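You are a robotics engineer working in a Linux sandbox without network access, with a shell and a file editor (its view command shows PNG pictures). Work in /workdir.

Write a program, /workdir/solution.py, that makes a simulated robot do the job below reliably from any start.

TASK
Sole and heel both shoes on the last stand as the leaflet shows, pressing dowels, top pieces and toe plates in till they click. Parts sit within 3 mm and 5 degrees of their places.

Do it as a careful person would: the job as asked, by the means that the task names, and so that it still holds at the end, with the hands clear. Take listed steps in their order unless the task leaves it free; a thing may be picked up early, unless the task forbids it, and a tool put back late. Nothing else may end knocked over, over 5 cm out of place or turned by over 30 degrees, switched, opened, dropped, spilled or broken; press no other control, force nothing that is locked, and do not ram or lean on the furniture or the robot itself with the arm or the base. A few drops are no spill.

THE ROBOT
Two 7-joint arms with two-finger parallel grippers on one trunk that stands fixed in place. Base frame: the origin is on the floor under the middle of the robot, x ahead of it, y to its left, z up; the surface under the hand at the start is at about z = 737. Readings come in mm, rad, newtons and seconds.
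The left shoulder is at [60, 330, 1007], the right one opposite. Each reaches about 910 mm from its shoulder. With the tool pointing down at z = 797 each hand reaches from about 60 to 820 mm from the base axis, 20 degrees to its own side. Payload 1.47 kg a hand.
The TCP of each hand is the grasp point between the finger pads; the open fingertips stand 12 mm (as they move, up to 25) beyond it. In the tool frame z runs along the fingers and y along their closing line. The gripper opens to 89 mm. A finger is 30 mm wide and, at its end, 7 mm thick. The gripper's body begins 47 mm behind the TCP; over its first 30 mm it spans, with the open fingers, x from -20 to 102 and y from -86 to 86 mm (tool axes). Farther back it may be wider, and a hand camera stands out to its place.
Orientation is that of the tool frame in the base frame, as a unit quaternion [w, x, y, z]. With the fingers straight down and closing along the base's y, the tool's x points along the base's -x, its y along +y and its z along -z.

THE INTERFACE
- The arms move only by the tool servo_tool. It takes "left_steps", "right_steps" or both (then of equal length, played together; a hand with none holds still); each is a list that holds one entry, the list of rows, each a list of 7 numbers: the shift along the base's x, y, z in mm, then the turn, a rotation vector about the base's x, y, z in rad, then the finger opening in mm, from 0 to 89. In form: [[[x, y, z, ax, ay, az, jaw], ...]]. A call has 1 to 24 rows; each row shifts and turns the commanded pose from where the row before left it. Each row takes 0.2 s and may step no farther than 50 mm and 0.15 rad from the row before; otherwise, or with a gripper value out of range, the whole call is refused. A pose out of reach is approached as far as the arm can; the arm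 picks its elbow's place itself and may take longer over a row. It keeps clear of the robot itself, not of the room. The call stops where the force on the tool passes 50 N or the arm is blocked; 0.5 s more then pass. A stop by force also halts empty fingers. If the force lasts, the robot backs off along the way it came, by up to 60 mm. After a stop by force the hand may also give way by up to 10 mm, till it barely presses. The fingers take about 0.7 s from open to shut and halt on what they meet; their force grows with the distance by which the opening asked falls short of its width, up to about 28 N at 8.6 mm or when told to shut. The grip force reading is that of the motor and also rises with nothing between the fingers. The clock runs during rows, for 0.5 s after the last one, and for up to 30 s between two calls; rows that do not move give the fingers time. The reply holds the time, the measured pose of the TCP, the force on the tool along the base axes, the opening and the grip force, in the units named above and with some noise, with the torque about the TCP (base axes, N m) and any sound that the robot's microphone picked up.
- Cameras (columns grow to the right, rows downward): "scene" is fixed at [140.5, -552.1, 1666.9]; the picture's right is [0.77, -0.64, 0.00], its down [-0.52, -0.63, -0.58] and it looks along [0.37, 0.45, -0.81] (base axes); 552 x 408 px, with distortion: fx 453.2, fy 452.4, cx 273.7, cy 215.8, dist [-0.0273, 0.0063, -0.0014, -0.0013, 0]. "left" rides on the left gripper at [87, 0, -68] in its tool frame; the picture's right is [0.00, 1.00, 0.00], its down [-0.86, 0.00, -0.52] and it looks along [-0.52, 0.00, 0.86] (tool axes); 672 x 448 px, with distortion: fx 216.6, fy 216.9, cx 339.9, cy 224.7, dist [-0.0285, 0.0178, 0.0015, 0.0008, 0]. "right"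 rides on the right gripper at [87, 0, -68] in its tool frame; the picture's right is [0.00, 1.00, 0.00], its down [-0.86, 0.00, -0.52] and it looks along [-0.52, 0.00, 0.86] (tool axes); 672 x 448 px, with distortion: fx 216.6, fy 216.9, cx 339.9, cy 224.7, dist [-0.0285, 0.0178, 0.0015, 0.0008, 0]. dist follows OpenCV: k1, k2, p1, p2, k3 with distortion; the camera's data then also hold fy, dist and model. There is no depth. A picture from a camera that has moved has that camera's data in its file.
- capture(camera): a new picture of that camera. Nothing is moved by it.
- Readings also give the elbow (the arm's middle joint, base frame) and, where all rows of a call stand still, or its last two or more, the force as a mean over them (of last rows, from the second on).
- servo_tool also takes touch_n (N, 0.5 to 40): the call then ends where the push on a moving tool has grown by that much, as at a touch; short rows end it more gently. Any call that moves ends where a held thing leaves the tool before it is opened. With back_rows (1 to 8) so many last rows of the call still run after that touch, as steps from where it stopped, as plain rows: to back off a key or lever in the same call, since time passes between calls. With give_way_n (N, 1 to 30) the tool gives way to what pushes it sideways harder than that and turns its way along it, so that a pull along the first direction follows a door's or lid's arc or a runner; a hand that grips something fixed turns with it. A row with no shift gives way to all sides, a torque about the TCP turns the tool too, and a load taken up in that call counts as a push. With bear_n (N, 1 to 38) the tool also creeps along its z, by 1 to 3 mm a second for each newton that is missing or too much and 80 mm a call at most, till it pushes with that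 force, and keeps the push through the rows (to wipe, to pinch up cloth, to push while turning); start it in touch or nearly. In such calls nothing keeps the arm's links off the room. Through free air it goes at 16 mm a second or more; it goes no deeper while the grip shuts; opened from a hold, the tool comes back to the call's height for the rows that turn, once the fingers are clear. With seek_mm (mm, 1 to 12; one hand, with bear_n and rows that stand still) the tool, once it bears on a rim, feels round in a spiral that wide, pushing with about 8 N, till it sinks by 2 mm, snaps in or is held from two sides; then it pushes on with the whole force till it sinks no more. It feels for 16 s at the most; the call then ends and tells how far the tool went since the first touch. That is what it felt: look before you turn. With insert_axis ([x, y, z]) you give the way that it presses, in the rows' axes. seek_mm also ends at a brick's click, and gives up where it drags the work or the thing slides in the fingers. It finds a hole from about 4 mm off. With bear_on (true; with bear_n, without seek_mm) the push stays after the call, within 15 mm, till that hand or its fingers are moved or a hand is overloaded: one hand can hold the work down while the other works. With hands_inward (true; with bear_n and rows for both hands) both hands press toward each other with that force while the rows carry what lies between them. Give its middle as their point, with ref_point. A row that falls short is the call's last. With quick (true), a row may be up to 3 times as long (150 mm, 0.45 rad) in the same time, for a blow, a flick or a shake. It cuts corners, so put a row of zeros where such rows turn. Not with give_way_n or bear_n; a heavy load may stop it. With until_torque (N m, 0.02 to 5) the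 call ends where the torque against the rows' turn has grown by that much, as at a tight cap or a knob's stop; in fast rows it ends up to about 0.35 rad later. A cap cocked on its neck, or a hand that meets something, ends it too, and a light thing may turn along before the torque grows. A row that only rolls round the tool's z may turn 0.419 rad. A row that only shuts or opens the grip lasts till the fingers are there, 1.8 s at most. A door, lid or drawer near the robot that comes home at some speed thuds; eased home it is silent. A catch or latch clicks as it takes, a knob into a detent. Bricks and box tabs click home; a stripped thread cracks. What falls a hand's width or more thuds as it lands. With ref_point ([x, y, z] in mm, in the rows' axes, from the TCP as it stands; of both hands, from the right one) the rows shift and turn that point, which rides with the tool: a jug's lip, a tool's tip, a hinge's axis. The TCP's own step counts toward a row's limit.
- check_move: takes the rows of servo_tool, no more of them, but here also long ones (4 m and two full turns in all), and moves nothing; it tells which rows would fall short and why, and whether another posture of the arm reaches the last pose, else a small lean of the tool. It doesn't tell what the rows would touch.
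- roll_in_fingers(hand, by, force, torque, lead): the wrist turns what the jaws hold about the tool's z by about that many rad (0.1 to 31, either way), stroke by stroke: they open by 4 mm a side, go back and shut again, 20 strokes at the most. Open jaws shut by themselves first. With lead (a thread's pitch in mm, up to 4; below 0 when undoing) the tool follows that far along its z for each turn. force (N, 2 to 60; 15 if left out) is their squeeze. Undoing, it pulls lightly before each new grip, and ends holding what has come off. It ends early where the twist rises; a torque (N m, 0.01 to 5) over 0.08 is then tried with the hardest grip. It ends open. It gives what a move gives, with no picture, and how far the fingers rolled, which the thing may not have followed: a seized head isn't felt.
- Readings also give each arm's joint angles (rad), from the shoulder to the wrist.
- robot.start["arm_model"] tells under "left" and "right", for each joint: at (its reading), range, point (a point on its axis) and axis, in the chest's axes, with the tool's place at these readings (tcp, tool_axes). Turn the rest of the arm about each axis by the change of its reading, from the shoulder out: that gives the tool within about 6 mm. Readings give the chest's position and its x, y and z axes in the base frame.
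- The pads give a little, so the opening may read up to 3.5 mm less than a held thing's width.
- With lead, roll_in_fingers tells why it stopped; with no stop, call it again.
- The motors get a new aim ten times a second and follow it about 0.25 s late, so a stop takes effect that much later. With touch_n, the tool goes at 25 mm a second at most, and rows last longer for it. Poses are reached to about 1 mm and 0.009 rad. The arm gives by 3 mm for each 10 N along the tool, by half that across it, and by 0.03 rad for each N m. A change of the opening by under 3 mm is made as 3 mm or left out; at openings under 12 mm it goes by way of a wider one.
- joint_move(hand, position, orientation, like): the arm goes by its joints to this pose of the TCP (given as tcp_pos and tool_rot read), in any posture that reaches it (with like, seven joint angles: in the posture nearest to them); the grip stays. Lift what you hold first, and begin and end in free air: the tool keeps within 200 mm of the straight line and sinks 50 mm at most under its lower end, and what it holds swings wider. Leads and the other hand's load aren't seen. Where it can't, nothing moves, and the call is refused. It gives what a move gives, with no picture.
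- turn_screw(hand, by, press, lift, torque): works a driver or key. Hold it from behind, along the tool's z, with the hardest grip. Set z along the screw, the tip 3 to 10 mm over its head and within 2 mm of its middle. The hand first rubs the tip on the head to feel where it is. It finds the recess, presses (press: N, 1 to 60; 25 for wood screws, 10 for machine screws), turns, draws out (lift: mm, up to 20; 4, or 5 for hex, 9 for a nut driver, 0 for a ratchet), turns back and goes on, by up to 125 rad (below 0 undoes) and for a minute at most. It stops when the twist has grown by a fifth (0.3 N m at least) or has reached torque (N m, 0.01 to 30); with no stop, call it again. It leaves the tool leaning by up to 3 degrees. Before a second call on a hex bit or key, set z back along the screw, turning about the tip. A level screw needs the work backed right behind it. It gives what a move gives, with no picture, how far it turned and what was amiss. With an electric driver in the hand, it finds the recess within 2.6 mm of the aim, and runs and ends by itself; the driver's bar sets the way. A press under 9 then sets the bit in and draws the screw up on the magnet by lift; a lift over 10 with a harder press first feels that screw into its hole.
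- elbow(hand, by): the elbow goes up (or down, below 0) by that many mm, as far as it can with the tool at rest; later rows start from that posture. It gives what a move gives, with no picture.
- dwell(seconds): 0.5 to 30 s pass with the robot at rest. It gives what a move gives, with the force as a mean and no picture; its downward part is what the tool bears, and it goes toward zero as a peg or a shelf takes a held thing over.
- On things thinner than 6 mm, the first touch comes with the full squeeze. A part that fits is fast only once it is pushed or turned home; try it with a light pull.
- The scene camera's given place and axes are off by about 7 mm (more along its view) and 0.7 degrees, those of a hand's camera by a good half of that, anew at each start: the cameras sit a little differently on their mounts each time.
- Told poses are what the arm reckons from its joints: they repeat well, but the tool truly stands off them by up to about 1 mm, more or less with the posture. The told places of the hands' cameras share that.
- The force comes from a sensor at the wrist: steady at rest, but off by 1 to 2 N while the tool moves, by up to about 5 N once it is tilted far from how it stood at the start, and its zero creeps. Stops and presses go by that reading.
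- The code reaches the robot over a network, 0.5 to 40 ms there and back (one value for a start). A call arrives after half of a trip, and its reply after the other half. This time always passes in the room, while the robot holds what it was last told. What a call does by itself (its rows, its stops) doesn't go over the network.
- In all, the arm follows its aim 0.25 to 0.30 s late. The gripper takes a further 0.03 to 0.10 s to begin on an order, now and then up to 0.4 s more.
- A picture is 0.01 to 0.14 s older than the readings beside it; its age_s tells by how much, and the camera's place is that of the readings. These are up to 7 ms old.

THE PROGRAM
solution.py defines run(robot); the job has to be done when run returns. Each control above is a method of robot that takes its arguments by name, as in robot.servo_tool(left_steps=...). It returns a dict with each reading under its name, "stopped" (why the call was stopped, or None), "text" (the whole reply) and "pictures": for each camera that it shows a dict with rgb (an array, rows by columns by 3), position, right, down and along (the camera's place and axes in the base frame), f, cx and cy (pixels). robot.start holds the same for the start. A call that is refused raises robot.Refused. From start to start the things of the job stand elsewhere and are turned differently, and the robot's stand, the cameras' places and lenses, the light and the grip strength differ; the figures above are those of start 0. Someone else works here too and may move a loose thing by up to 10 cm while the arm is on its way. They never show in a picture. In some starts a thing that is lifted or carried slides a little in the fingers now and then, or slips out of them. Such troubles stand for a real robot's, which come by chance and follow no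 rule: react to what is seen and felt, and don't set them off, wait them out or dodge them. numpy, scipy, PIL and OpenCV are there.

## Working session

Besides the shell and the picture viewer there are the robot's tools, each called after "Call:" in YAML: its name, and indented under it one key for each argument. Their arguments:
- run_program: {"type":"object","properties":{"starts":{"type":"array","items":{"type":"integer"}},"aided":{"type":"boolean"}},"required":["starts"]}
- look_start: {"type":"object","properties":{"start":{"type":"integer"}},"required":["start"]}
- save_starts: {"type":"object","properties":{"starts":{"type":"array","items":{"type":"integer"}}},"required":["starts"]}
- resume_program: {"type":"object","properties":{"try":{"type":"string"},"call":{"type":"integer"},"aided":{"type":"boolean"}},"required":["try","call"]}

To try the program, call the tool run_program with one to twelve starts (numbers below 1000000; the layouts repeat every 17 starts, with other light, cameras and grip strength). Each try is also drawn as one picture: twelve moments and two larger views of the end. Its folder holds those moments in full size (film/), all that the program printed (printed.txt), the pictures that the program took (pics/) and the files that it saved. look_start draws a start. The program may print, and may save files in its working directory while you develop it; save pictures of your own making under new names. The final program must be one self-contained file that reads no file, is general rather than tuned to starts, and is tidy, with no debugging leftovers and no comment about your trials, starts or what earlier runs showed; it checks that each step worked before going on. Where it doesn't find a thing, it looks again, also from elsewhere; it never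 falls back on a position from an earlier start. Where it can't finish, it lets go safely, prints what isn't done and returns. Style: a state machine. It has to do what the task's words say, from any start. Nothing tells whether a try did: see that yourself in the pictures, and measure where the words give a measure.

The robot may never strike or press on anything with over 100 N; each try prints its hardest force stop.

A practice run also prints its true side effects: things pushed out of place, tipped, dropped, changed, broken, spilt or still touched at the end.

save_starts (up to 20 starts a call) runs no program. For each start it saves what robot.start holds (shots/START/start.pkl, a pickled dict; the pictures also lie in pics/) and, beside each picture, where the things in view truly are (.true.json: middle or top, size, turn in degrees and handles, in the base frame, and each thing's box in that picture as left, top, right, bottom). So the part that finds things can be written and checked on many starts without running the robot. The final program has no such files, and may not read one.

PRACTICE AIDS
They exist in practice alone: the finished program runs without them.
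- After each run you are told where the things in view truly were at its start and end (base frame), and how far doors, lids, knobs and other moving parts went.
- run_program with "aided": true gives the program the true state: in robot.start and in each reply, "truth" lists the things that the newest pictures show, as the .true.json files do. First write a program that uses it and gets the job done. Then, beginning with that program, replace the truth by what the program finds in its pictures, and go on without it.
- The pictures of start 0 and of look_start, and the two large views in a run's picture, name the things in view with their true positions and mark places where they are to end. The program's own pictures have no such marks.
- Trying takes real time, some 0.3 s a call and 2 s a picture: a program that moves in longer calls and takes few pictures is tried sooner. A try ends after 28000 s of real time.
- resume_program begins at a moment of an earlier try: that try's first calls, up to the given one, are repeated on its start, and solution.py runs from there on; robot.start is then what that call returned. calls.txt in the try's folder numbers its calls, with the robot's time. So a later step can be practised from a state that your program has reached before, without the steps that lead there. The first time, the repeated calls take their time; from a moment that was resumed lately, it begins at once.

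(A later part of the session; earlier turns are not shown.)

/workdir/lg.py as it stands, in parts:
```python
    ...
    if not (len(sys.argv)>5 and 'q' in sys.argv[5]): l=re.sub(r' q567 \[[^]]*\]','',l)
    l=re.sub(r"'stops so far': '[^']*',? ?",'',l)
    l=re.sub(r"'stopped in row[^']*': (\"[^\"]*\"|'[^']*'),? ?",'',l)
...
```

Call:
run_program:
  starts: [1,3,4,6,9,11,12,13,15,16]
  aided: true

```text
start 1: the program ran to its end; ended at 3333 s after 1593 calls; force stops 1, the hardest at 50 N; side effects: none; picture: runs/046_start1/film.png
truly, at the start (base frame, mm): steel shank middle [345.0, -327.0, 763.0], turned 2.0 degrees; cork filler middle [410.0, -261.0, 763.0], turned 2.0 degrees; leather sole middle [402.0, -75.0, 771.0], turned 2.0 degrees; dark heel lift middle [304.0, -178.0, 764.0], turned 2.0 degrees; pale heel lift middle [504.0, -172.0, 764.0], turned 2.0 degrees; dark heel lift middle [404.0, -175.0, 764.0], turned 2.0 degrees; steel shank middle [390.0, 509.0, 763.0], turned 4.0 degrees; cork filler middle [461.0, 451.0, 763.0], turned 4.0 degrees; leather sole middle [668.0, 162.0, 749.0], turned 52.0 degrees; dark heel lift middle [364.0, 357.0, 764.0], turned 4.0 degrees; pale heel lift middle [563.0, 371.0, 764.0], turned 4.0 degrees; dark heel lift middle [464.0, 364.0, 764.0], turned 4.0 degrees; heel dowel middle [437.0, -322.0, 772.0], turned 2.0 degrees; heel dowel middle [482.0, -320.0, 772.0], turned 2.0 degrees; rubber top piece middle [307.0, -266.0, 765.0], turned 2.0 degrees; toe plate middle [361.0, -417.0, 751.0], turned -152.0 degrees
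truly, at the end (base frame, mm): leather sole middle [422.0, 26.0, 877.0], turned 3.0 degrees; dark heel lift middle [334.0, 22.0, 887.0], turned 3.0 degrees; pale heel lift middle [374.0, -144.0, 763.0], turned 61.0 degrees; dark heel lift middle [368.0, -122.0, 755.0], turned -39.0 degrees; cork filler middle [472.0, 149.0, 884.0], turned -116.0 degrees; leather sole middle [416.0, 147.0, 880.0], turned 3.0 degrees; dark heel lift middle [318.0, 227.0, 755.0], turned 58.0 degrees; pale heel lift middle [334.0, 22.0, 881.0], turned 3.0 degrees; dark heel lift middle [334.0, 22.0, 875.0], turned 3.0 degrees; heel dowel middle [370.0, 55.0, 759.0], turned 86.0 degrees; rubber top piece middle [334.0, 22.0, 895.0], turned 4.0 degrees; toe plate middle [620.0, -59.0, 748.0], turned -29.0 degrees; rubber top piece middle [363.0, 75.0, 764.0], turned -177.0 degrees; toe plate middle [530.0, 28.0, 883.0], turned 3.0 degrees; wax tin middle [315.0, -534.0, 757.0], turned -87.0 degrees; parts board middle [464.0, 372.0, 760.0], turned -86.0 degrees

start 3: the program ran to its end; ended at 3228 s after 1307 calls; force stops 1, the hardest at 104 N; side effects: shoe top left on the floor; picture: runs/046_start3/film.png
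truly, at the start (base frame, mm): steel shank middle [497.0, -411.0, 768.0], turned 8.0 degrees; cork filler middle [555.0, -340.0, 768.0], turned 8.0 degrees; leather sole middle [527.0, -155.0, 776.0], turned 8.0 degrees; dark heel lift middle [441.0, -268.0, 769.0], turned 8.0 degrees; pale heel lift middle [639.0, -240.0, 769.0], turned 8.0 degrees; dark heel lift middle [540.0, -254.0, 769.0], turned 8.0 degrees; steel shank middle [419.0, 462.0, 768.0], turned 20.0 degrees; cork filler middle [504.0, 426.0, 768.0], turned 20.0 degrees; leather sole middle [567.0, 250.0, 776.0], turned 20.0 degrees; dark heel lift middle [437.0, 309.0, 769.0], turned 20.0 degrees; pale heel lift middle [625.0, 378.0, 769.0], turned 20.0 degrees; dark heel lift middle [531.0, 343.0, 769.0], turned 20.0 degrees; heel dowel middle [589.0, -397.0, 777.0], turned 8.0 degrees; heel dowel middle [633.0, -390.0, 777.0], turned 8.0 degrees; rubber top piece middle [453.0, -355.0, 770.0], turned 8.0 degrees; toe plate middle [444.0, -495.0, 756.0], turned 111.0 degrees
truly, at the end (base frame, mm): leather sole middle [510.0, -34.0, 882.0], turned 7.0 degrees; dark heel lift middle [423.0, -44.0, 892.0], turned 7.0 degrees; pale heel lift middle [423.0, -45.0, 886.0], turned 7.0 degrees; dark heel lift middle [423.0, -45.0, 880.0], turned 7.0 degrees; leather sole middle [497.0, 87.0, 882.0], turned 8.0 degrees; dark heel lift middle [409.0, 75.0, 892.0], turned 11.0 degrees; pale heel lift middle [409.0, 76.0, 886.0], turned 10.0 degrees; dark heel lift middle [409.0, 76.0, 880.0], turned 10.0 degrees; heel dowel middle [458.0, -95.0, 752.0], turned -83.0 degrees; toe plate middle [567.0, -8.0, 755.0], turned 53.0 degrees; rubber top piece middle [629.0, -2.0, 771.0], turned -13.0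 degrees; toe plate middle [619.0, -26.0, 888.0], turned 6.0 degrees; wax tin middle [441.0, -602.0, 761.0], turned -83.0 degrees; parts board middle [529.0, 351.0, 764.0], turned -70.0 degrees; cream jar middle [490.0, -677.0, 772.0], turned -83.0 degrees; parts board middle [542.0, -263.0, 764.0], turned -82.0 degrees

start 4: the program ran to its end; ended at 2943 s after 1155 calls; force stops 1, the hardest at 64 N; side effects: none; picture: runs/046_start4/film.png
truly, at the start (base frame, mm): steel shank middle [409.0, -442.0, 750.0], turned -7.0 degrees; cork filler middle [484.0, -387.0, 750.0], turned -7.0 degrees; leather sole middle [503.0, -201.0, 758.0], turned -7.0 degrees; dark heel lift middle [391.0, -289.0, 751.0], turned -7.0 degrees; pale heel lift middle [590.0, -312.0, 751.0], turned -7.0 degrees; dark heel lift middle [490.0, -301.0, 751.0], turned -7.0 degrees; steel shank middle [511.0, 400.0, 750.0], turned -18.0 degrees; cork filler middle [556.0, 320.0, 750.0], turned -18.0 degrees; leather sole middle [497.0, 142.0, 758.0], turned -18.0 degrees; dark heel lift middle [431.0, 268.0, 751.0], turned -18.0 degrees; pale heel lift middle [621.0, 208.0, 751.0], turned -18.0 degrees; dark heel lift middle [526.0, 238.0, 751.0], turned -18.0 degrees; heel dowel middle [501.0, -451.0, 759.0], turned -7.0 degrees; heel dowel middle [546.0, -456.0, 759.0], turned -7.0 degrees; rubber top piece middle [381.0, -376.0, 752.0], turned -7.0 degrees; toe plate middle [423.0, -528.0, 738.0], turned -116.0 degrees
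truly, at the end (base frame, mm): leather sole middle [506.0, -85.0, 864.0], turned 2.0 degrees; dark heel lift middle [415.0, 33.0, 862.0], turned 1.0 degrees; pale heel lift middle [415.0, 33.0, 868.0], turned 2.0 degrees; dark heel lift middle [418.0, -87.0, 862.0], turned 2.0 degrees; leather sole middle [503.0, 35.0, 864.0], turned 1.0 degrees; dark heel lift middle [415.0, 32.0, 874.0], turned 2.0 degrees; pale heel lift middle [418.0, -88.0, 868.0], turned 2.0 degrees; dark heel lift middle [418.0, -88.0, 874.0], turned 1.0 degrees; rubber top piece middle [418.0, -88.0, 882.0], turned 1.0 degrees; toe plate middle [611.0, 42.0, 870.0], turned 1.0 degrees; rubber top piece middle [415.0, 32.0, 882.0], turned 2.0 degrees; toe plate middle [614.0, -86.0, 870.0], turned 1.0 degrees; parts board middle [491.0, -309.0, 746.0], turned -97.0 degrees; wax tin middle [386.0, -644.0, 743.0], turned -88.0 degrees; parts board middle [529.0, 247.0, 746.0], turned -108.0 degrees; cream jar middle [428.0, -723.0, 754.0], turned -88.0 degrees

start 6: the program ran to its end; ended at 4027 s after 1906 calls; force stops 1, the hardest at 56 N; side effects: none; picture: runs/046_start6/film.png
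truly, at the start (base frame, mm): steel shank middle [598.0, -314.0, 758.0], turned 1.0 degrees; cork filler middle [664.0, -249.0, 758.0], turned 1.0 degrees; leather sole middle [657.0, -62.0, 766.0], turned 1.0 degrees; dark heel lift middle [558.0, -165.0, 759.0], turned 1.0 degrees; pale heel lift middle [758.0, -160.0, 759.0], turned 1.0 degrees; dark heel lift middle [658.0, -162.0, 759.0], turned 1.0 degrees; steel shank middle [531.0, 532.0, 758.0], turned 9.0 degrees; cork filler middle [608.0, 481.0, 758.0], turned 9.0 degrees; leather sole middle [636.0, 296.0, 766.0], turned 9.0 degrees; dark heel lift middle [520.0, 379.0, 759.0], turned 9.0 degrees; pale heel lift middle [717.0, 411.0, 759.0], turned 9.0 degrees; dark heel lift middle [619.0, 395.0, 759.0], turned 9.0 degrees; heel dowel middle [690.0, -310.0, 767.0], turned 1.0 degrees; heel dowel middle [735.0, -309.0, 767.0], turned 1.0 degrees; rubber top piece middle [560.0, -253.0, 760.0], turned 1.0 degrees; toe plate middle [818.0, 100.0, 746.0], turned 81.0 degrees
truly, at the end (base frame, mm): leather sole middle [651.0, 56.0, 872.0], turned 5.0 degrees; dark heel lift middle [558.0, -166.0, 759.0], turned 1.0 degrees; pale heel lift middle [563.0, 47.0, 882.0], turned 6.0 degrees; dark heel lift middle [564.0, 47.0, 870.0], turned 6.0 degrees; leather sole middle [639.0, 177.0, 876.0], turned 6.0 degrees; pale heel lift middle [564.0, 47.0, 876.0], turned 6.0 degrees; dark heel lift middle [619.0, 395.0, 759.0], turned 9.0 degrees; rubber top piece middle [560.0, -254.0, 760.0], turned 1.0 degrees; toe plate middle [835.0, 105.0, 743.0], turned 176.0 degrees; heel dowel middle [539.0, 165.0, 869.0], turned 171.0 degrees; rubber top piece middle [506.0, 465.0, 760.0], turned 9.0 degrees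; toe plate middle [554.0, 363.0, 753.0], turned 174.0 degrees; wax tin middle [569.0, -510.0, 751.0], turned -85.0 degrees; parts board middle [659.0, -172.0, 754.0], turned -89.0 degrees; parts board middle [619.0, 403.0, 754.0], turned -81.0 degrees; leaflet middle [966.0, -216.0, 871.0], turned -82.0 degrees

start 9: the program ran to its end; ended at 3177 s after 1231 calls; force stops 1, the hardest at 57 N; side effects: none; picture: runs/046_start9/film.png
truly, at the start (base frame, mm): steel shank middle [457.0, -362.0, 762.0], turned -7.0 degrees; cork filler middle [532.0, -308.0, 762.0], turned -7.0 degrees; leather sole middle [553.0, -122.0, 770.0], turned -7.0 degrees; dark heel lift middle [440.0, -209.0, 763.0], turned -7.0 degrees; pale heel lift middle [638.0, -234.0, 763.0], turned -7.0 degrees; dark heel lift middle [539.0, -221.0, 763.0], turned -7.0 degrees; steel shank middle [675.0, 456.0, 762.0], turned -23.0 degrees; cork filler middle [712.0, 372.0, 762.0], turned -23.0 degrees; leather sole middle [637.0, 201.0, 770.0], turned -23.0 degrees; dark heel lift middle [583.0, 332.0, 763.0], turned -23.0 degrees; pale heel lift middle [767.0, 254.0, 763.0], turned -23.0 degrees; dark heel lift middle [675.0, 293.0, 763.0], turned -23.0 degrees; heel dowel middle [549.0, -372.0, 771.0], turned -7.0 degrees; heel dowel middle [594.0, -377.0, 771.0], turned -7.0 degrees; rubber top piece middle [429.0, -296.0, 765.0], turned -7.0 degrees; toe plate middle [546.0, -466.0, 750.0], turned -5.0 degrees
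truly, at the end (base frame, mm): leather sole middle [570.0, -17.0, 876.0], turned -4.0 degrees; dark heel lift middle [483.0, -10.0, 874.0], turned -5.0 degrees; pale heel lift middle [492.0, 109.0, 880.0], turned -6.0 degrees; dark heel lift middle [492.0, 110.0, 874.0], turned -5.0 degrees; leather sole middle [580.0, 103.0, 876.0], turned -5.0 degrees; dark heel lift middle [483.0, -10.0, 886.0], turned -5.0 degrees; pale heel lift middle [483.0, -10.0, 880.0], turned -5.0 degrees; dark heel lift middle [492.0, 110.0, 886.0], turned -5.0 degrees; rubber top piece middle [483.0, -10.0, 894.0], turned -5.0 degrees; toe plate middle [689.0, 98.0, 882.0], turned -5.0 degrees; heel dowel middle [503.0, 165.0, 746.0], turned 90.0 degrees; rubber top piece middle [492.0, 110.0, 894.0], turned -5.0 degrees; toe plate middle [678.0, -29.0, 882.0], turned -4.0 degrees; wax tin middle [391.0, -559.0, 756.0], turned -95.0 degrees; cream jar middle [425.0, -642.0, 766.0], turned -95.0 degrees; dauber middle [370.0, -693.0, 781.0], turned -95.0 degrees

start 11: the program ran to its end; ended at 4515 s after 1905 calls; force stops 1, the hardest at 50 N; side effects: shoe top left on the floor; pressed on wallx+ with the arm or base; picture: runs/046_start11/film.png
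truly, at the start (base frame, mm): steel shank middle [347.0, -461.0, 756.0], turned -2.0 degrees; cork filler middle [416.0, -400.0, 756.0], turned -2.0 degrees; leather sole middle [419.0, -213.0, 764.0], turned -2.0 degrees; dark heel lift middle [315.0, -310.0, 757.0], turned -2.0 degrees; pale heel lift middle [515.0, -316.0, 757.0], turned -2.0 degrees; dark heel lift middle [415.0, -313.0, 757.0], turned -2.0 degrees; steel shank middle [537.0, 383.0, 756.0], turned -11.0 degrees; cork filler middle [591.0, 309.0, 756.0], turned -11.0 degrees; leather sole middle [553.0, 126.0, 764.0], turned -11.0 degrees; dark heel lift middle [473.0, 243.0, 757.0], turned -11.0 degrees; pale heel lift middle [669.0, 205.0, 757.0], turned -11.0 degrees; dark heel lift middle [571.0, 224.0, 757.0], turned -11.0 degrees; heel dowel middle [439.0, -462.0, 765.0], turned -2.0 degrees; heel dowel middle [484.0, -463.0, 765.0], turned -2.0 degrees; rubber top piece middle [312.0, -398.0, 758.0], turned -2.0 degrees; toe plate middle [580.0, -249.0, 744.0], turned 140.0 degrees
truly, at the end (base frame, mm): leather sole middle [439.0, -93.0, 870.0], turned -4.0 degrees; dark heel lift middle [351.0, -88.0, 868.0], turned -4.0 degrees; pale heel lift middle [351.0, -88.0, 874.0], turned -4.0 degrees; dark heel lift middle [351.0, -88.0, 880.0], turned -4.0 degrees; leather sole middle [446.0, 26.0, 870.0], turned -4.0 degrees; dark heel lift middle [358.0, 32.0, 868.0], turned -4.0 degrees; pale heel lift middle [358.0, 32.0, 874.0], turned -3.0 degrees; dark heel lift middle [358.0, 32.0, 880.0], turned -3.0 degrees; heel dowel middle [344.0, 33.0, 868.0], turned 107.0 degrees; rubber top piece middle [378.0, 52.0, 0.0], turned 4.0 degrees; toe plate middle [418.0, 24.0, 876.0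], turned -37.0 degrees; heel dowel middle [341.0, 42.0, 752.0], turned 108.0 degrees; rubber top piece middle [351.0, -88.0, 888.0], turned -4.0 degrees; parts board middle [573.0, 231.0, 753.0], turned -101.0 degrees; parts board middle [416.0, -320.0, 753.0], turned -92.0 degrees; wax tin middle [272.0, -639.0, 750.0], turned -93.0 degrees

start 12: the program ran to its end; ended at 3370 s after 1215 calls; force stops 2, the hardest at 60 N; side effects: none; picture: runs/046_start12/film.png
truly, at the start (base frame, mm): steel shank middle [358.0, -574.0, 759.0], turned -2.0 degrees; cork filler middle [428.0, -514.0, 759.0], turned -2.0 degrees; leather sole middle [434.0, -327.0, 767.0], turned -2.0 degrees; dark heel lift middle [328.0, -423.0, 760.0], turned -2.0 degrees; pale heel lift middle [528.0, -431.0, 760.0], turned -2.0 degrees; dark heel lift middle [428.0, -427.0, 760.0], turned -2.0 degrees; steel shank middle [474.0, 323.0, 759.0], turned -6.0 degrees; cork filler middle [534.0, 253.0, 759.0], turned -6.0 degrees; leather sole middle [512.0, 68.0, 767.0], turned -6.0 degrees; dark heel lift middle [422.0, 178.0, 760.0], turned -6.0 degrees; pale heel lift middle [621.0, 157.0, 760.0], turned -6.0 degrees; dark heel lift middle [521.0, 168.0, 760.0], turned -6.0 degrees; heel dowel middle [451.0, -576.0, 768.0], turned -2.0 degrees; heel dowel middle [496.0, -578.0, 768.0], turned -2.0 degrees; rubber top piece middle [325.0, -511.0, 762.0], turned -2.0 degrees; toe plate middle [474.0, -635.0, 747.0], turned -30.0 degrees
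truly, at the end (base frame, mm): steel shank middle [463.0, -178.0, 868.0], turned -4.0 degrees; cork filler middle [539.0, -183.0, 876.0], turned -4.0 degrees; leather sole middle [489.0, -267.0, 757.0], turned 15.0 degrees; dark heel lift middle [399.0, -53.0, 883.0], turned -4.0 degrees; pale heel lift middle [399.0, -53.0, 877.0], turned -4.0 degrees; dark heel lift middle [399.0, -53.0, 871.0], turned -4.0 degrees; leather sole middle [487.0, -59.0, 873.0], turned -4.0 degrees; dark heel lift middle [421.0, 179.0, 760.0], turned -6.0 degrees; dark heel lift middle [522.0, 168.0, 760.0], turned -7.0 degrees; heel dowel middle [377.0, -172.0, 870.0], turned 52.0 degrees; rubber top piece middle [331.0, -511.0, 762.0], turned -4.0 degrees; toe plate middle [493.0, -629.0, 747.0], turned -179.0 degrees; heel dowel middle [407.0, -174.0, 870.0], turned 170.0 degrees; rubber top piece middle [399.0, -53.0, 891.0], turned -4.0 degrees; toe plate middle [638.0, -32.0, 746.0], turned -76.0 degrees; parts board middle [429.0, -435.0, 756.0], turned -92.0 degrees

start 13: the program ran to its end; ended at 1885 s after 801 calls; force stops 2, the hardest at 56 N; side effects: none; picture: runs/046_start13/film.png
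truly, at the start (base frame, mm): steel shank middle [462.0, -400.0, 768.0], turned 2.0 degrees; cork filler middle [527.0, -334.0, 768.0], turned 2.0 degrees; leather sole middle [517.0, -147.0, 776.0], turned 2.0 degrees; dark heel lift middle [420.0, -251.0, 769.0], turned 2.0 degrees; pale heel lift middle [620.0, -243.0, 769.0], turned 2.0 degrees; dark heel lift middle [520.0, -247.0, 769.0], turned 2.0 degrees; steel shank middle [475.0, 431.0, 768.0], turned -1.0 degrees; cork filler middle [542.0, 367.0, 768.0], turned -1.0 degrees; leather sole middle [536.0, 180.0, 776.0], turned -1.0 degrees; dark heel lift middle [436.0, 282.0, 769.0], turned -1.0 degrees; pale heel lift middle [636.0, 278.0, 769.0], turned -1.0 degrees; dark heel lift middle [536.0, 280.0, 769.0], turned -1.0 degrees; heel dowel middle [554.0, -394.0, 777.0], turned 2.0 degrees; heel dowel middle [599.0, -392.0, 777.0], turned 2.0 degrees; rubber top piece middle [423.0, -339.0, 770.0], turned 2.0 degrees; toe plate middle [567.0, -466.0, 756.0], turned 97.0 degrees
truly, at the end (base frame, mm): steel shank middle [518.0, -42.0, 877.0], turned 0.0 degrees; cork filler middle [595.0, -42.0, 885.0], turned 0.0 degrees; leather sole middle [525.0, -89.0, 784.0], turned 11.0 degrees; dark heel lift middle [445.0, 78.0, 892.0], turned 1.0 degrees; pale heel lift middle [445.0, 77.0, 886.0], turned 1.0 degrees; dark heel lift middle [520.0, -229.0, 767.0], turned -6.0 degrees; leather sole middle [533.0, 78.0, 882.0], turned 0.0 degrees; dark heel lift middle [445.0, 78.0, 880.0], turned 1.0 degrees; pale heel lift middle [589.0, 226.0, 760.0], turned 4.0 degrees; rubber top piece middle [445.0, 77.0, 900.0], turned 2.0 degrees; toe plate middle [642.0, 83.0, 888.0], turned 1.0 degrees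; rubber top piece middle [472.0, 231.0, 761.0], turned 0.0 degrees; toe plate middle [550.0, 233.0, 768.0], turned -180.0 degrees; wax tin middle [404.0, -598.0, 761.0], turned -89.0 degrees; parts board middle [539.0, 290.0, 764.0], turned -91.0 degrees; cream jar middle [445.0, -678.0, 772.0], turned -89.0 degrees

start 15: the program ran to its end; ended at 2354 s after 959 calls; force stops 0; side effects: none; picture: runs/046_start15/film.png
truly, at the start (base frame, mm): steel shank middle [401.0, -321.0, 766.0], turned 0.0 degrees; cork filler middle [469.0, -258.0, 766.0], turned 0.0 degrees; leather sole middle [468.0, -71.0, 774.0], turned 0.0 degrees; dark heel lift middle [366.0, -170.0, 767.0], turned 0.0 degrees; pale heel lift middle [566.0, -172.0, 767.0], turned 0.0 degrees; dark heel lift middle [466.0, -171.0, 767.0], turned 0.0 degrees; steel shank middle [458.0, 524.0, 766.0], turned 0.0 degrees; cork filler middle [526.0, 461.0, 766.0], turned 0.0 degrees; leather sole middle [525.0, 274.0, 774.0], turned 0.0 degrees; dark heel lift middle [423.0, 374.0, 767.0], turned 0.0 degrees; pale heel lift middle [623.0, 375.0, 767.0], turned 0.0 degrees; dark heel lift middle [523.0, 374.0, 767.0], turned 0.0 degrees; heel dowel middle [494.0, -319.0, 775.0], turned 0.0 degrees; heel dowel middle [539.0, -320.0, 775.0], turned 0.0 degrees; rubber top piece middle [366.0, -258.0, 768.0], turned 0.0 degrees; toe plate middle [286.0, -101.0, 754.0], turned -155.0 degrees
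truly, at the end (base frame, mm): steel shank middle [504.0, -105.0, 757.0], turned 0.0 degrees; cork filler middle [537.0, 35.0, 883.0], turned -1.0 degrees; leather sole middle [437.0, -76.0, 776.0], turned -17.0 degrees; dark heel lift middle [391.0, 156.0, 878.0], turned 0.0 degrees; pale heel lift middle [391.0, 156.0, 884.0], turned -1.0 degrees; dark heel lift middle [391.0, 156.0, 890.0], turned -1.0 degrees; steel shank middle [462.0, 35.0, 875.0], turned -1.0 degrees; leather sole middle [478.0, 155.0, 880.0], turned 0.0 degrees; dark heel lift middle [396.0, 264.0, 763.0], turned 0.0 degrees; pale heel lift middle [546.0, 313.0, 758.0], turned 10.0 degrees; dark heel lift middle [522.0, 374.0, 767.0], turned 1.0 degrees; rubber top piece middle [390.0, 156.0, 898.0], turned -1.0 degrees; toe plate middle [587.0, 158.0, 886.0], turned -1.0 degrees; rubber top piece middle [409.0, 412.0, 763.0], turned 24.0 degrees; toe plate middle [609.0, 301.0, 763.0], turned -84.0 degrees; wax tin middle [338.0, -519.0, 759.0], turned -90.0 degrees

start 16: the program ran to its end; ended at 3110 s after 1439 calls; force stops 0; side effects: none; picture: runs/046_start16/film.png
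truly, at the start (base frame, mm): steel shank middle [377.0, -506.0, 760.0], turned -1.0 degrees; cork filler middle [446.0, -445.0, 760.0], turned -1.0 degrees; leather sole middle [448.0, -258.0, 769.0], turned -1.0 degrees; dark heel lift middle [345.0, -356.0, 762.0], turned -1.0 degrees; pale heel lift middle [545.0, -361.0, 762.0], turned -1.0 degrees; dark heel lift middle [445.0, -358.0, 762.0], turned -1.0 degrees; steel shank middle [484.0, 384.0, 760.0], turned -12.0 degrees; cork filler middle [537.0, 309.0, 760.0], turned -12.0 degrees; leather sole middle [628.0, -34.0, 746.0], turned -16.0 degrees; dark heel lift middle [419.0, 245.0, 762.0], turned -12.0 degrees; pale heel lift middle [615.0, 205.0, 762.0], turned -12.0 degrees; dark heel lift middle [517.0, 225.0, 762.0], turned -12.0 degrees; heel dowel middle [470.0, -507.0, 770.0], turned -1.0 degrees; heel dowel middle [515.0, -508.0, 770.0], turned -1.0 degrees; rubber top piece middle [343.0, -444.0, 763.0], turned -1.0 degrees; toe plate middle [329.0, -582.0, 749.0], turned -113.0 degrees
truly, at the end (base frame, mm): leather sole middle [447.0, -142.0, 875.0], turned -1.0 degrees; dark heel lift middle [336.0, -312.0, 753.0], turned 5.0 degrees; pale heel lift middle [361.0, -22.0, 879.0], turned -1.0 degrees; dark heel lift middle [359.0, -142.0, 873.0], turned -1.0 degrees; leather sole middle [449.0, -24.0, 875.0], turned -1.0 degrees; dark heel lift middle [361.0, -22.0, 873.0], turned -1.0 degrees; pale heel lift middle [514.0, -77.0, 744.0], turned -176.0 degrees; dark heel lift middle [361.0, -21.0, 885.0], turned -1.0 degrees; heel dowel middle [345.0, -141.0, 872.0], turned 12.0 degrees; rubber top piece middle [361.0, -21.0, 892.0], turned -1.0 degrees; toe plate middle [460.0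, -373.0, 760.0], turned -12.0 degrees; heel dowel middle [375.0, -142.0, 872.0], turned -106.0 degrees; rubber top piece middle [430.0, 333.0, 763.0], turned -9.0 degrees; toe plate middle [556.0, -148.0, 881.0], turned -2.0 degrees; parts board middle [447.0, -368.0, 757.0], turned -91.0 degrees; parts board middle [521.0, 240.0, 757.0], turned -101.0 degrees
```

```bash
cd /workdir; ./ds.py 046 300
```

```text
# 046_start1
  1 shank L #94 D[85 96 23] S2 FALSE [-182 237 -119] t47/0 err [-273 105 4] F[84 116 -124] t0/0 err [-2 -2 -1] via-set !notthere !NOWAY S F[85 117 -124] t160/0 !NOWAY S !noreach S !noreach S4 F[84 116 -124] t160/0 !NOWAY S !noreach GIVEUP
  2 cork filler L #299 via-set S F[160 60 15] t0/0 via-set S F[160 59 15] t0/0 via-set S F[161 59 15] t0/0 via-set S F[160 60 15] t0/0 via-set S F[161 59 15] t0/0 via-set S F[161 59 15] t0/0 via-set S F[160 59 15] t0/0 via-set S F[160 60 15] t0/0 via-set S F[160 5…set S F[161 59 15] t0/0 via-set GIVEUP
  7 dowel L #697 D[18 13 79] S F[44 3 -111] t90/90 err [0 0 -2] !NOWAY S F[44 2 -107] t90/90 !NOWAY S F[45 2 -110] t90/90 !NOWAY S F[44 1 -108] t90/90 !NOWAY S6 GIVEUP
  8 sole L #816 D[102 59 51] S F[103 59 11] t1/1 !nothome !notplace S F[102 53 11] t1/1 !nothome !nothome !nothome !notthere S F[103 54 11] t1/1 !nothome !notplace S F[103 53 11] t1/1 !nothome !notplace S F[98 64 24] t7/7 !nothome !nothome !nothome GIVEUP
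# 046_start3
  1 shank L #86 D[73 328 24] S10 GIVEUP
  7 dowel L #378 via-set via-set via-set !SLIP S F[41 -118 -120] t90/90 via-set !notround via-set via-set !missed S F[31 -114 -121] t90/90 via-set !missed S F[31 -114 -121] t90/90 via-set !notround via-set !notround via-set !missed S F[43 -113 -121] t90/90 via-set…set !notround via-set !notround GIVEUP
  16 top piece L #884 !notthere S FALSE [53 322 -106] t171/0 err [-36 695 -4] D[11 -136 48] S9 via-set GIVEUP
  17 top piece R #1043 S FALSE [163 66 23] t0/90 err [1180 159 864] D[74 -10 50] S9 GIVEUP
  19 toe plate L #1253 !NOWAY S F[157 -45 -116] t53/59 err [-4 -5 1] !NOWAY S9 F[156 -42 -116] t53/59 err [-5 -2 1] !NOWAY GIVEUP
# 046_start4
  7 dowel L #372 via-set S F[161 59 20] t90/90 D[30 60 36] S2 F[71 115 -118] t90/90 err [-0 -1 2] via-set !notround via-set via-set !missed S F[78 114 -117] t90/90 err [0 -1 3] via-set !notround via-set !notround via-set !notround via-set !notround via-set !notrou…set !notround via-set !notround GIVEUP
# 046_start6
  7 dowel L #410 D[48 -136 53] S F[100 -128 -118] t90/90 err [-1 -1 2] via-set via-set !notround via-set S F[160 55 18] t90/90 !notthere S F[160 55 19] t90/90 via-set !missed S F[160 55 18] t90/90 via-set S F[159 55 20] t90/90 via-set !missed S F[168 59 19] t90/90…20] t90/90 err [1 -2 1] via-set GIVEUP
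  8 sole L #621 D[110 178 -7] S F[111 179 -96] t0/0 !nothome !nothome !nothome !nothome !nothome !nothome !nothome !nothome !nothome !nothome !nothome !nothome !nothome GIVEUP
  16 pale lift R #1253 D[14 -60 46] !nothome !nothome !nothome !nothome !nothome !nothome !nothome !nothome !nothome !nothome !nothome !nothome !nothome GIVEUP
# 046_start9
  1 shank L #106 D[126 240 25] S F[155 238 -113] t0/0 via-set !missed S F[164 238 -113] t0/0 via-set !missed S F[173 233 -114] t0/0 via-set !missed S F[191 229 -114] t0/0 via-set S F[161 60 16] t162/4 err [-0 2 1] via-set !notround via-set !missed S F[161 61 13] t…2] via-set !missed S F[159 67 15] t4/4
  7 dowel L #461 via-set !notround via-set !notround via-set !notround via-set !notround via-set !missed S F[21 116 -118] t90/90 err [1 -0 2] via-set !notthere S F[21 116 -118] t90/90 err [0 0 2] via-set !notthere S F[21 115 -118] t90/90 err [0 -0 2] via-sli S !TO… 2] via-set !notround !notround GIVEUP
# 046_start11
  1 shank L #83 D[145 313 24] S F[164 293 -105] t14/12 !missed S F[155 295 -106] t12/12 !notround !notround via-set !missed S F[157 296 -107] t12/12 !notround via-set !missed S F[154 296 -113] t0/12 err [1 -1 -7] !notround !notround via-set !SLIP S F[157 277 -104] t0/0 via-set S F[159 60 17] t0/0
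  7 dowel L #497 via-set !missed S F[-4 69 -107] t90/90 via-set !missed S !TOUCH S F[-4 69 -107] t90/90 via-set !!!LEANT !!!LEANT !!!LEANT !noreach via-set !!!LEANT !!!LEANT !!!LEANT !!!LEANT !BLOCKED via-set !!!LEANT !!!LEANT !BLOCKED via-set !missed S F[-4 69 -1…69 -108] t89/90 via-set !missed GIVEUP
  16 top piece L #1472 D[14 60 48] S10 via-set GIVEUP
# 046_start12
  1 shank L #87 D[79 136 25] S F[73 136 -125] t0/180 err [-0 0 -3] via-set via-set !notround via-set !notround via-set !notthere S F[73 135 -123] t0/180 via-set !notthere S F[73 136 -122] t0/180 via-set S F[159 58 15] t10/176 via-set !missed S F[159 66 13] t7/176
  2 cork filler L #226 D[162 60 33] S2 F[160 76 -121] t180/180 !NOWAY S F[160 76 -121] t180/180 !NOWAY S F[159 76 -122] t180/180 !NOWAY S F[160 76 -122] t180/180 !NOWAY S F[160 72 -122] t3/180 err [1 -4 0] !NOWAY S4 F[158 76 -123] t180/180 !NOWAY GIVEUP
  9 sole R #601 D[98 -79 53] S F[118 -147 -106] t173/173 !NOWAY S F[118 -147 -106] t173/173 !NOWAY S F[117 -148 -106] t174/173 !NOWAY S F[118 -148 -106] t174/173 !NOWAY S2 F[117 -147 -106] t173/173 !NOWAY S4 GIVEUP
  18 top piece L #800 D[14 60 48] !notin !notin S2 F[-29 -402 -104] t6/0 err [-0 -1 -3] !notin !notin S2 F[-24 -402 -103] t6/0 err [-0 -1 -2] !notin !notin S3 FALSE [9 80 28] t13/0 err [64 477 129]
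  19 toe plate L #1047 D[210 64 50] !SLIP S F[161 -533 -121] t180/180 err [-0 -1 -5] via-sli via-sli S F[143 -507 -122] t180/180 err [0 -0 -6] via-sli !notthere S F[143 -508 -122] t180/180 err [-1 -1 -6] via-sli !notthere S F[144 -508 -122] t180/180 err [-0 0 -6] v…ies via-sli !lies via-sli !lies GIVEUP
# 046_start13
  9 sole R #538 D[95 -96 53] S5 F[92 -107 -88] t83/82 !NOWAY S5 GIVEUP
# 046_start15
  1 shank L #95 !missed S F[58 -246 -113] t0/0 via-set via-set via-set !missed S F[71 -246 -114] t0/0 via-set !missed S F[74 -245 -114] t0/0 via-set !missed S F[69 -244 -114] t0/0 via-set !missed S F[86 -247 -114] t0/0 via-set !missed S F[86 -247 -114] t0/0 via-set !notthere S4 GIVEUP
  9 sole R #604 D[99 -95 53] S F[74 -171 -90] t167/167 via-set !NOWAY S F[72 -171 -92] t167/167 !NOWAY S2 F[72 -171 -92] t167/167 !NOWAY S2 F[72 -171 -92] t167/167 !NOWAY S4 GIVEUP
# 046_start16
  3 cork filler R #283 D[119 -287 33] S F[118 -324 -108] t10/12 !SLIP S2 F[154 -112 -117] t12/11 via-set !notthere via-set S F[159 -61 17] t0/0 !missed S F[159 -61 17] t0/0
  9 sole R #674 D[108 -189 19] S F[111 -186 -96] t23/23 !nothome !nothome !nothome !nothome
  13 pale lift R #1034 D[14 -60 46] S F[168 7 -122] t0/0 err [1 0 -2] !NOWAY S F[167 6 -120] t0/0 !NOWAY S2 !!!LEANT !BLOCKED S6 F[168 6 -120] t179/0 !NOWAY GIVEUP
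  19 toe plate L #1369 via-set !notthere S3 F[116 -296 -106] t90/90 err [-1 -6 -1] via-set !notthere S3 F[116 -296 -104] t90/90 err [-1 -6 0] via-set !notthere S4 F[116 -295 -101] t90/90 err [-1 -5 4] via-set !notthere GIVEUP
{'shank': '3/19', 'cork filler': '2/19', 'dowel': '6/37', 'sole': '5/20', 'dark lift': '0/28', 'pale lift': '2/15', 'top piece': '3/13', 'toe plate': '3/12'}
```

```bash
cd /workdir && grep -n -B7 -A3 -E "passed 50|force limit|hardest|10[0-9] N" runs/046_start3/log.txt | grep -v "view " | head -24 | sed -E 's/ +/ /g' | cut -c1-330
```

```text
1062- fit dowel v[106] q0.92 s1.00 [445.25 -96.36 750.11] yaw 97.6 tilt 90.4 d [-1.87 -1.26 -0.88] [ 0.01 -0.07 -0.67]
1063- #491 t1344 r 7 [-60.23 27.58 -36.8 ] j53 -> [448.0, -120.2, 785.6] F [0.2, -0.2, 0.0] o 52.8 g 0.0 q567 [ -23. 21. 36. 137. 60. 39. -138.] E-12/57/359 
1065- fit dowel v[106, 107] q0.88 s1.00 [446.43 -96.97 752.39] yaw 96.7 tilt 90.2 d [ 1.17 -0.6 2.28] [ 1.82 -0.03 0.12]
1066- fit dowel v[106, 107] q0.88 s1.00 [446.36 -97.02 752.35] yaw 95.9 tilt 90.0 d [-0.06 -0.06 -0.04] [11.85 1.21 0.03]
1067-== grasp [7] dowel left call 492 real 4052
1068- #493 t1346 r 6 [ -0.19 8.91 -14.83] j53 {'touch_n': 5} -> [448.5, -111.2, 773.0] F [-0.2, -0.4, -0.3] o 52.8 g 0.0 q567 [ -29. 31. 37. 133. 65. 46. -150.] E-18/83/375 stopped in row 6 (right hand): the force on the tool changed by as muc {'stopped in row 6 (right hand)': "the force on the tool changed by as much as was ask
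1069: #494 t1348 r 5 [0. 0. 0.] j0 -> [450.5, -115.5, 773.9] F [-0.5, -1.1, 1.1] o 0.0 g 16.0 q567 [ -29. 31. 36. 133. 65. 46. -149.] E-18/81/376 stopped in row 2 (right hand): the force on the tool passed its limit {'stops so far': '1, the hardest at 104 N', 'stopped in row 2 (right hand)': 'the force on the tool passed its lim
1070->>> Setback: the grip has missed
1071-== recover [7] dowel left call 494 real 4054
1072: #495 t1351 r 12 [0. 0. 0.] j53 -> [450.9, -115.4, 773.7] F [-0.1, -0.1, -0.7] o 53.2 g 0.0 q567 [ -29. 31. 36. 133. 65. 46. -149.] E-18/82/376 {'stops so far': '1, the hardest at 104 N'}
1073: #496 t1352 r 4 [ 0. 0. 22.] j53 -> [451.0, -115.4, 795.2] F [-0.2, -0.1, -0.3] o 53.2 g 0.0 q567 [ -30. 27. 37. 134. 65. 48. -147.] E-16/73/371 {'stops so far': '1, the hardest at 104 N'}
1074-== find [7] dowel left call 496 real 4057
1075-== search [7] dowel left call 496 real 4057
1076: #497 t1355 r 11 [-13.66 -13.58 73.44] j89 -> [436.7, -129.9, 869.2] F [0.0, -0.2, -0.1] o 88.9 g 0.1 q567 [-18. -8. 44. 144. 26. 33. -88.] E6/28/319 {'stops so far': '1, the hardest at 104 N'}
1078: #499 t1357 r 7 [ -2.53 -34.17 -16.68] j89 -> [434.8, -163.6, 852.1] F [-0.1, -0.1, 0.1] o 88.9 g 0.1 q567 [-19. -6. 33. 149. 63. 38. -92.] E3/17/295 {'stops so far': '1, the hardest at 104 N'}
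1080- fit mat v[108, 109] q0.00 s0.02 [529.94 350.89 755.04] yaw 20.3 tilt 0.0 d [0. 0. 0.] [0. 0. 0.]
1081- fit mat v[108, 109] q0.00 s0.02 [529.94 350.89 755.04] yaw 20.3 tilt 0.0 d [0. 0. 0.] [0. 0. 0.]
--
1085- TRUTH [458. -95. 752.] t90
1086->>> FOUND [ 43. -113. -121.] t90/90 err [-0. 0. -1.]
1087-== find [7] dowel left call 500 real 4071
1088-== plan [7] dowel left call 500 real 4071
1089-== approach [7] dowel left call 500 real 4192
1090- plan right cost 259 w40.08495158954656 (False, 0, 0, 0) pick [ 456.75 -100.93 774.62] yaw -72.4 tilt 135.7 put [542.61 85.75 912.46] yaw 44.3 tilt 179.6
```

```bash
cd /workdir && for s in 11 16; do grep -n -m1 -B9 -A3 "leant" runs/046_start$s/log.txt | grep -v -E "view |fit |locate|TRUTH" | sed -E "s/ +/ /g; s/'stops so far': '[^']*'//" | cut -c1-300; echo; done
```

```text
1240- #619 t1528 l elbow {'hand': 'left', 'by': 42.51494408050121} -> [323.0, 46.4, 1052.1] F [-1.5, -0.5, 0.8] o 88.9 g 0.0 q567 [ 29. -52. 20. 162. 44. 23. -136.] E15/76/217 {}
1241- #620 t1528 l elbow {'hand': 'left', 'by': 17.45118648120547} -> [322.9, 46.6, 1051.7] F [-1.6, -0.5, 0.9] o 88.9 g 0.0 q567 [ 34. -51. 16. 163. 36. 21. -130.] E11/57/216 {}
1242- #621 t1529 l elbow {'hand': 'left', 'by': 13.570136835552148} -> [322.9, 46.5, 1052.1] F [-1.6, -0.8, 0.9] o 88.9 g 0.1 q567 [ 34. -51. 16. 163. 36. 21. -130.] E11/57/217 {}
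1243- #622 t1532 l 4 [32.06 54.15 0. ] j89 {'touch_n': 6} -> [354.6, 100.0, 1051.8] F [-1.7, -0.6, 1.0] o 88.9 g 0.0 q567 [ 38. -50. -9. 161. 40. 32. -145.] E-9/48/244 {}
1244- #623 t1533 l elbow {'hand': 'left', 'by': 14.105111631573436} -> [354.6, 100.1, 1051.5] F [-1.7, -0.6, 1.1] o 88.9 g 0.2 q567 [ 38. -50. -9. 161. 40. 32. -145.] E-9/48/244 {}
1245- #624 t1534 l elbow {'hand': 'left', 'by': 14.014521858250191} -> [354.6, 100.1, 1051.5] F [-1.7, -0.5, 1.0] o 88.9 g 0.1 q567 [ 38. -50. -9. 161. 40. 32. -145.] E-9/48/244 {}
1246- #625 t1535 l elbow {'hand': 'left', 'by': 14.014521858250191} -> [354.6, 100.1, 1051.5] F [-1.8, -0.5, 1.1] o 88.9 g 0.0 q567 [ 38. -50. -9. 161. 40. 32. -145.] E-9/48/244 {}
1247- #626 t1537 l 2 [21.38 36.1 0. ] j89 {'touch_n': 6} -> [376.1, 136.2, 1051.8] F [-2.0, -0.4, 1.3] o 88.9 g 0.0 q567 [ 42. -47. -26. 155. 36. 43. -163.] E-25/124/281 {}
1248- #627 t1538 l elbow {'hand': 'left', 'by': 32.23159655925224} -> [376.1, 136.5, 1051.8] F [-1.7, -0.6, 1.1] o 88.9 g 0.0 q567 [ 20. -41. -9. 153. 52. 53. -175.] E-8/40/280 {}
1249: #628 t1547 l 9 [ 0. 0. -241.7] j89 {'touch_n': 6} -> [380.9, 137.9, 894.3] F [-2.0, -0.6, 1.1] o 88.9 g 0.1 q567 [ 76. -47. -67. 168. 24. 11. -175.] E-43/216/234 stopped in row 6 (left hand): the arm was blocked (forearm on somethin {'the left forearm leant on something, up to 98 N': '', 'hard
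1250- #629 t1548 l 2 [ 0. 0. 53.08] j89 {'touch_n': 6} -> [381.1, 137.8, 894.6] F [-2.0, -0.7, 1.0] o 88.9 g 0.1 q567 [ 76. -47. -67. 168. 24. 11. -174.] E-43/215/235 stopped in row 1 (left hand): the arm was blocked (forearm on somethin {'the left forearm leant on something, up to 60 N': '', 'harde
1251- #630 t1549 l joint_move {'hand': 'left', 'position': [370.0, 440.0, 1027.0], 'orientation': [6.123233995736766e-17, 1.0, 0.0, 0.0], 'like': [0.0, -0.5, 0.0, 2.1, 0.0, 1.4, 0.0]} -> [381.9, 138.0, 895.3] F [-1.6, -0.8, 0.8] o 88.9 g 0.1 q567 [ 76. -47. -67. 168. 24. 11. -174.] E-43/215/235 stop
1252->>> Setback: the arm does not get there

2353- #1111 t2430 l elbow {'hand': 'left', 'by': 10.861428991198181} -> [332.6, 260.9, 964.7] F [0.5, 0.2, -0.8] o 88.8 g 0.0 q567 [ 19. -65. -7. 171. -6. 49. -61.] E-7/36/184 
2354- #1112 t2432 l 2 [ -3.69 -17.82 -6.35] j89 {'touch_n': 10} -> [329.2, 243.2, 958.7] F [1.2, 0.0, -0.2] o 88.8 g 0.1 q567 [ 23. -67. -7. 174. -9. 45. -68.] E-6/30/168 
2355- #1113 t2433 l elbow {'hand': 'left', 'by': 11.097585071317098} -> [329.3, 243.1, 958.6] F [1.2, 0.1, -0.7] o 88.8 g 0.1 q567 [ 23. -67. -6. 174. -9. 45. -68.] E-6/31/168 
2356- #1114 t2433 l elbow {'hand': 'left', 'by': 11.062060748487056} -> [329.4, 243.1, 958.7] F [1.2, 0.1, -0.8] o 88.8 g 0.1 q567 [ 23. -67. -6. 174. -9. 45. -68.] E-6/31/168 
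2357- #1115 t2434 l elbow {'hand': 'left', 'by': 11.115160206722976} -> [329.4, 243.1, 958.7] F [1.3, 0.0, -0.9] o 88.8 g 0.2 q567 [ 23. -67. -6. 174. -9. 45. -68.] E-6/31/168 
2358- #1116 t2436 l 2 [ -3.69 -17.82 -6.35] j89 {'touch_n': 10} -> [325.3, 225.6, 952.4] F [1.0, 0.4, -0.8] o 88.8 g 0.1 q567 [ 27. -69. -6. 177. -12. 42. -74.] E-4/23/154 
2359- #1117 t2436 l elbow {'hand': 'left', 'by': 10.351650533868451} -> [325.3, 225.8, 952.4] F [1.1, 0.5, -0.8] o 88.8 g 0.1 q567 [ 27. -69. -6. 177. -12. 42. -74.] E-5/23/154 
2360- #1118 t2437 l elbow {'hand': 'left', 'by': 10.0} -> [325.3, 225.8, 952.4] F [1.1, 0.3, -0.5] o 88.8 g 0.1 q567 [ 27. -69. -6. 177. -12. 42. -74.] E-5/23/154 
2361- #1119 t2438 l elbow {'hand': 'left', 'by': 10.0} -> [325.3, 225.8, 952.4] F [1.1, 0.3, -0.7] o 88.8 g 0.1 q567 [ 27. -69. -6. 177. -12. 42. -74.] E-5/23/154 
2362: #1120 t2440 l 2 [ -2.96 -14.26 -5.08] j89 {'touch_n': 10} -> [326.3, 223.7, 949.3] F [0.7, 0.6, -1.1] o 88.8 g 0.1 q567 [ 26. -69. -4. 178. -10. 40. -80.] E-2/9/148 stopped in row 2 (left hand): the arm was blocked (forearm on somethin {'the left forearm leant on something, up to 53 N': '', 'h
2363- #1121 t2441 l elbow {'hand': 'left', 'by': 10.483437797242459} -> [326.2, 223.6, 949.4] F [0.8, 0.4, -1.0] o 88.8 g 0.0 q567 [ 26. -69. -4. 178. -10. 40. -80.] E-2/10/148 {'hardest press of base, trunk or arm so far': '53 N', 'stops so far': 1}
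2364- #1122 t2442 l elbow {'hand': 'left', 'by': 10.647003579164902} -> [326.2, 223.6, 949.4] F [0.7, 0.4, -0.9] o 88.8 g 0.1 q567 [ 26. -69. -4. 178. -10. 40. -80.] E-2/10/148 {'hardest press of base, trunk or arm so far': '53 N', 'stops so far': 1}
2365- #1123 t2443 l elbow {'hand': 'left', 'by': 10.647003579164902} -> [326.2, 223.6, 949.4] F [0.8, 0.3, -0.9] o 88.8 g 0.0 q567 [ 26. -69. -4. 178. -10. 40. -80.] E-2/10/148 {'hardest press of base, trunk or arm so far': '53 N', 'stops so far': 1}
```

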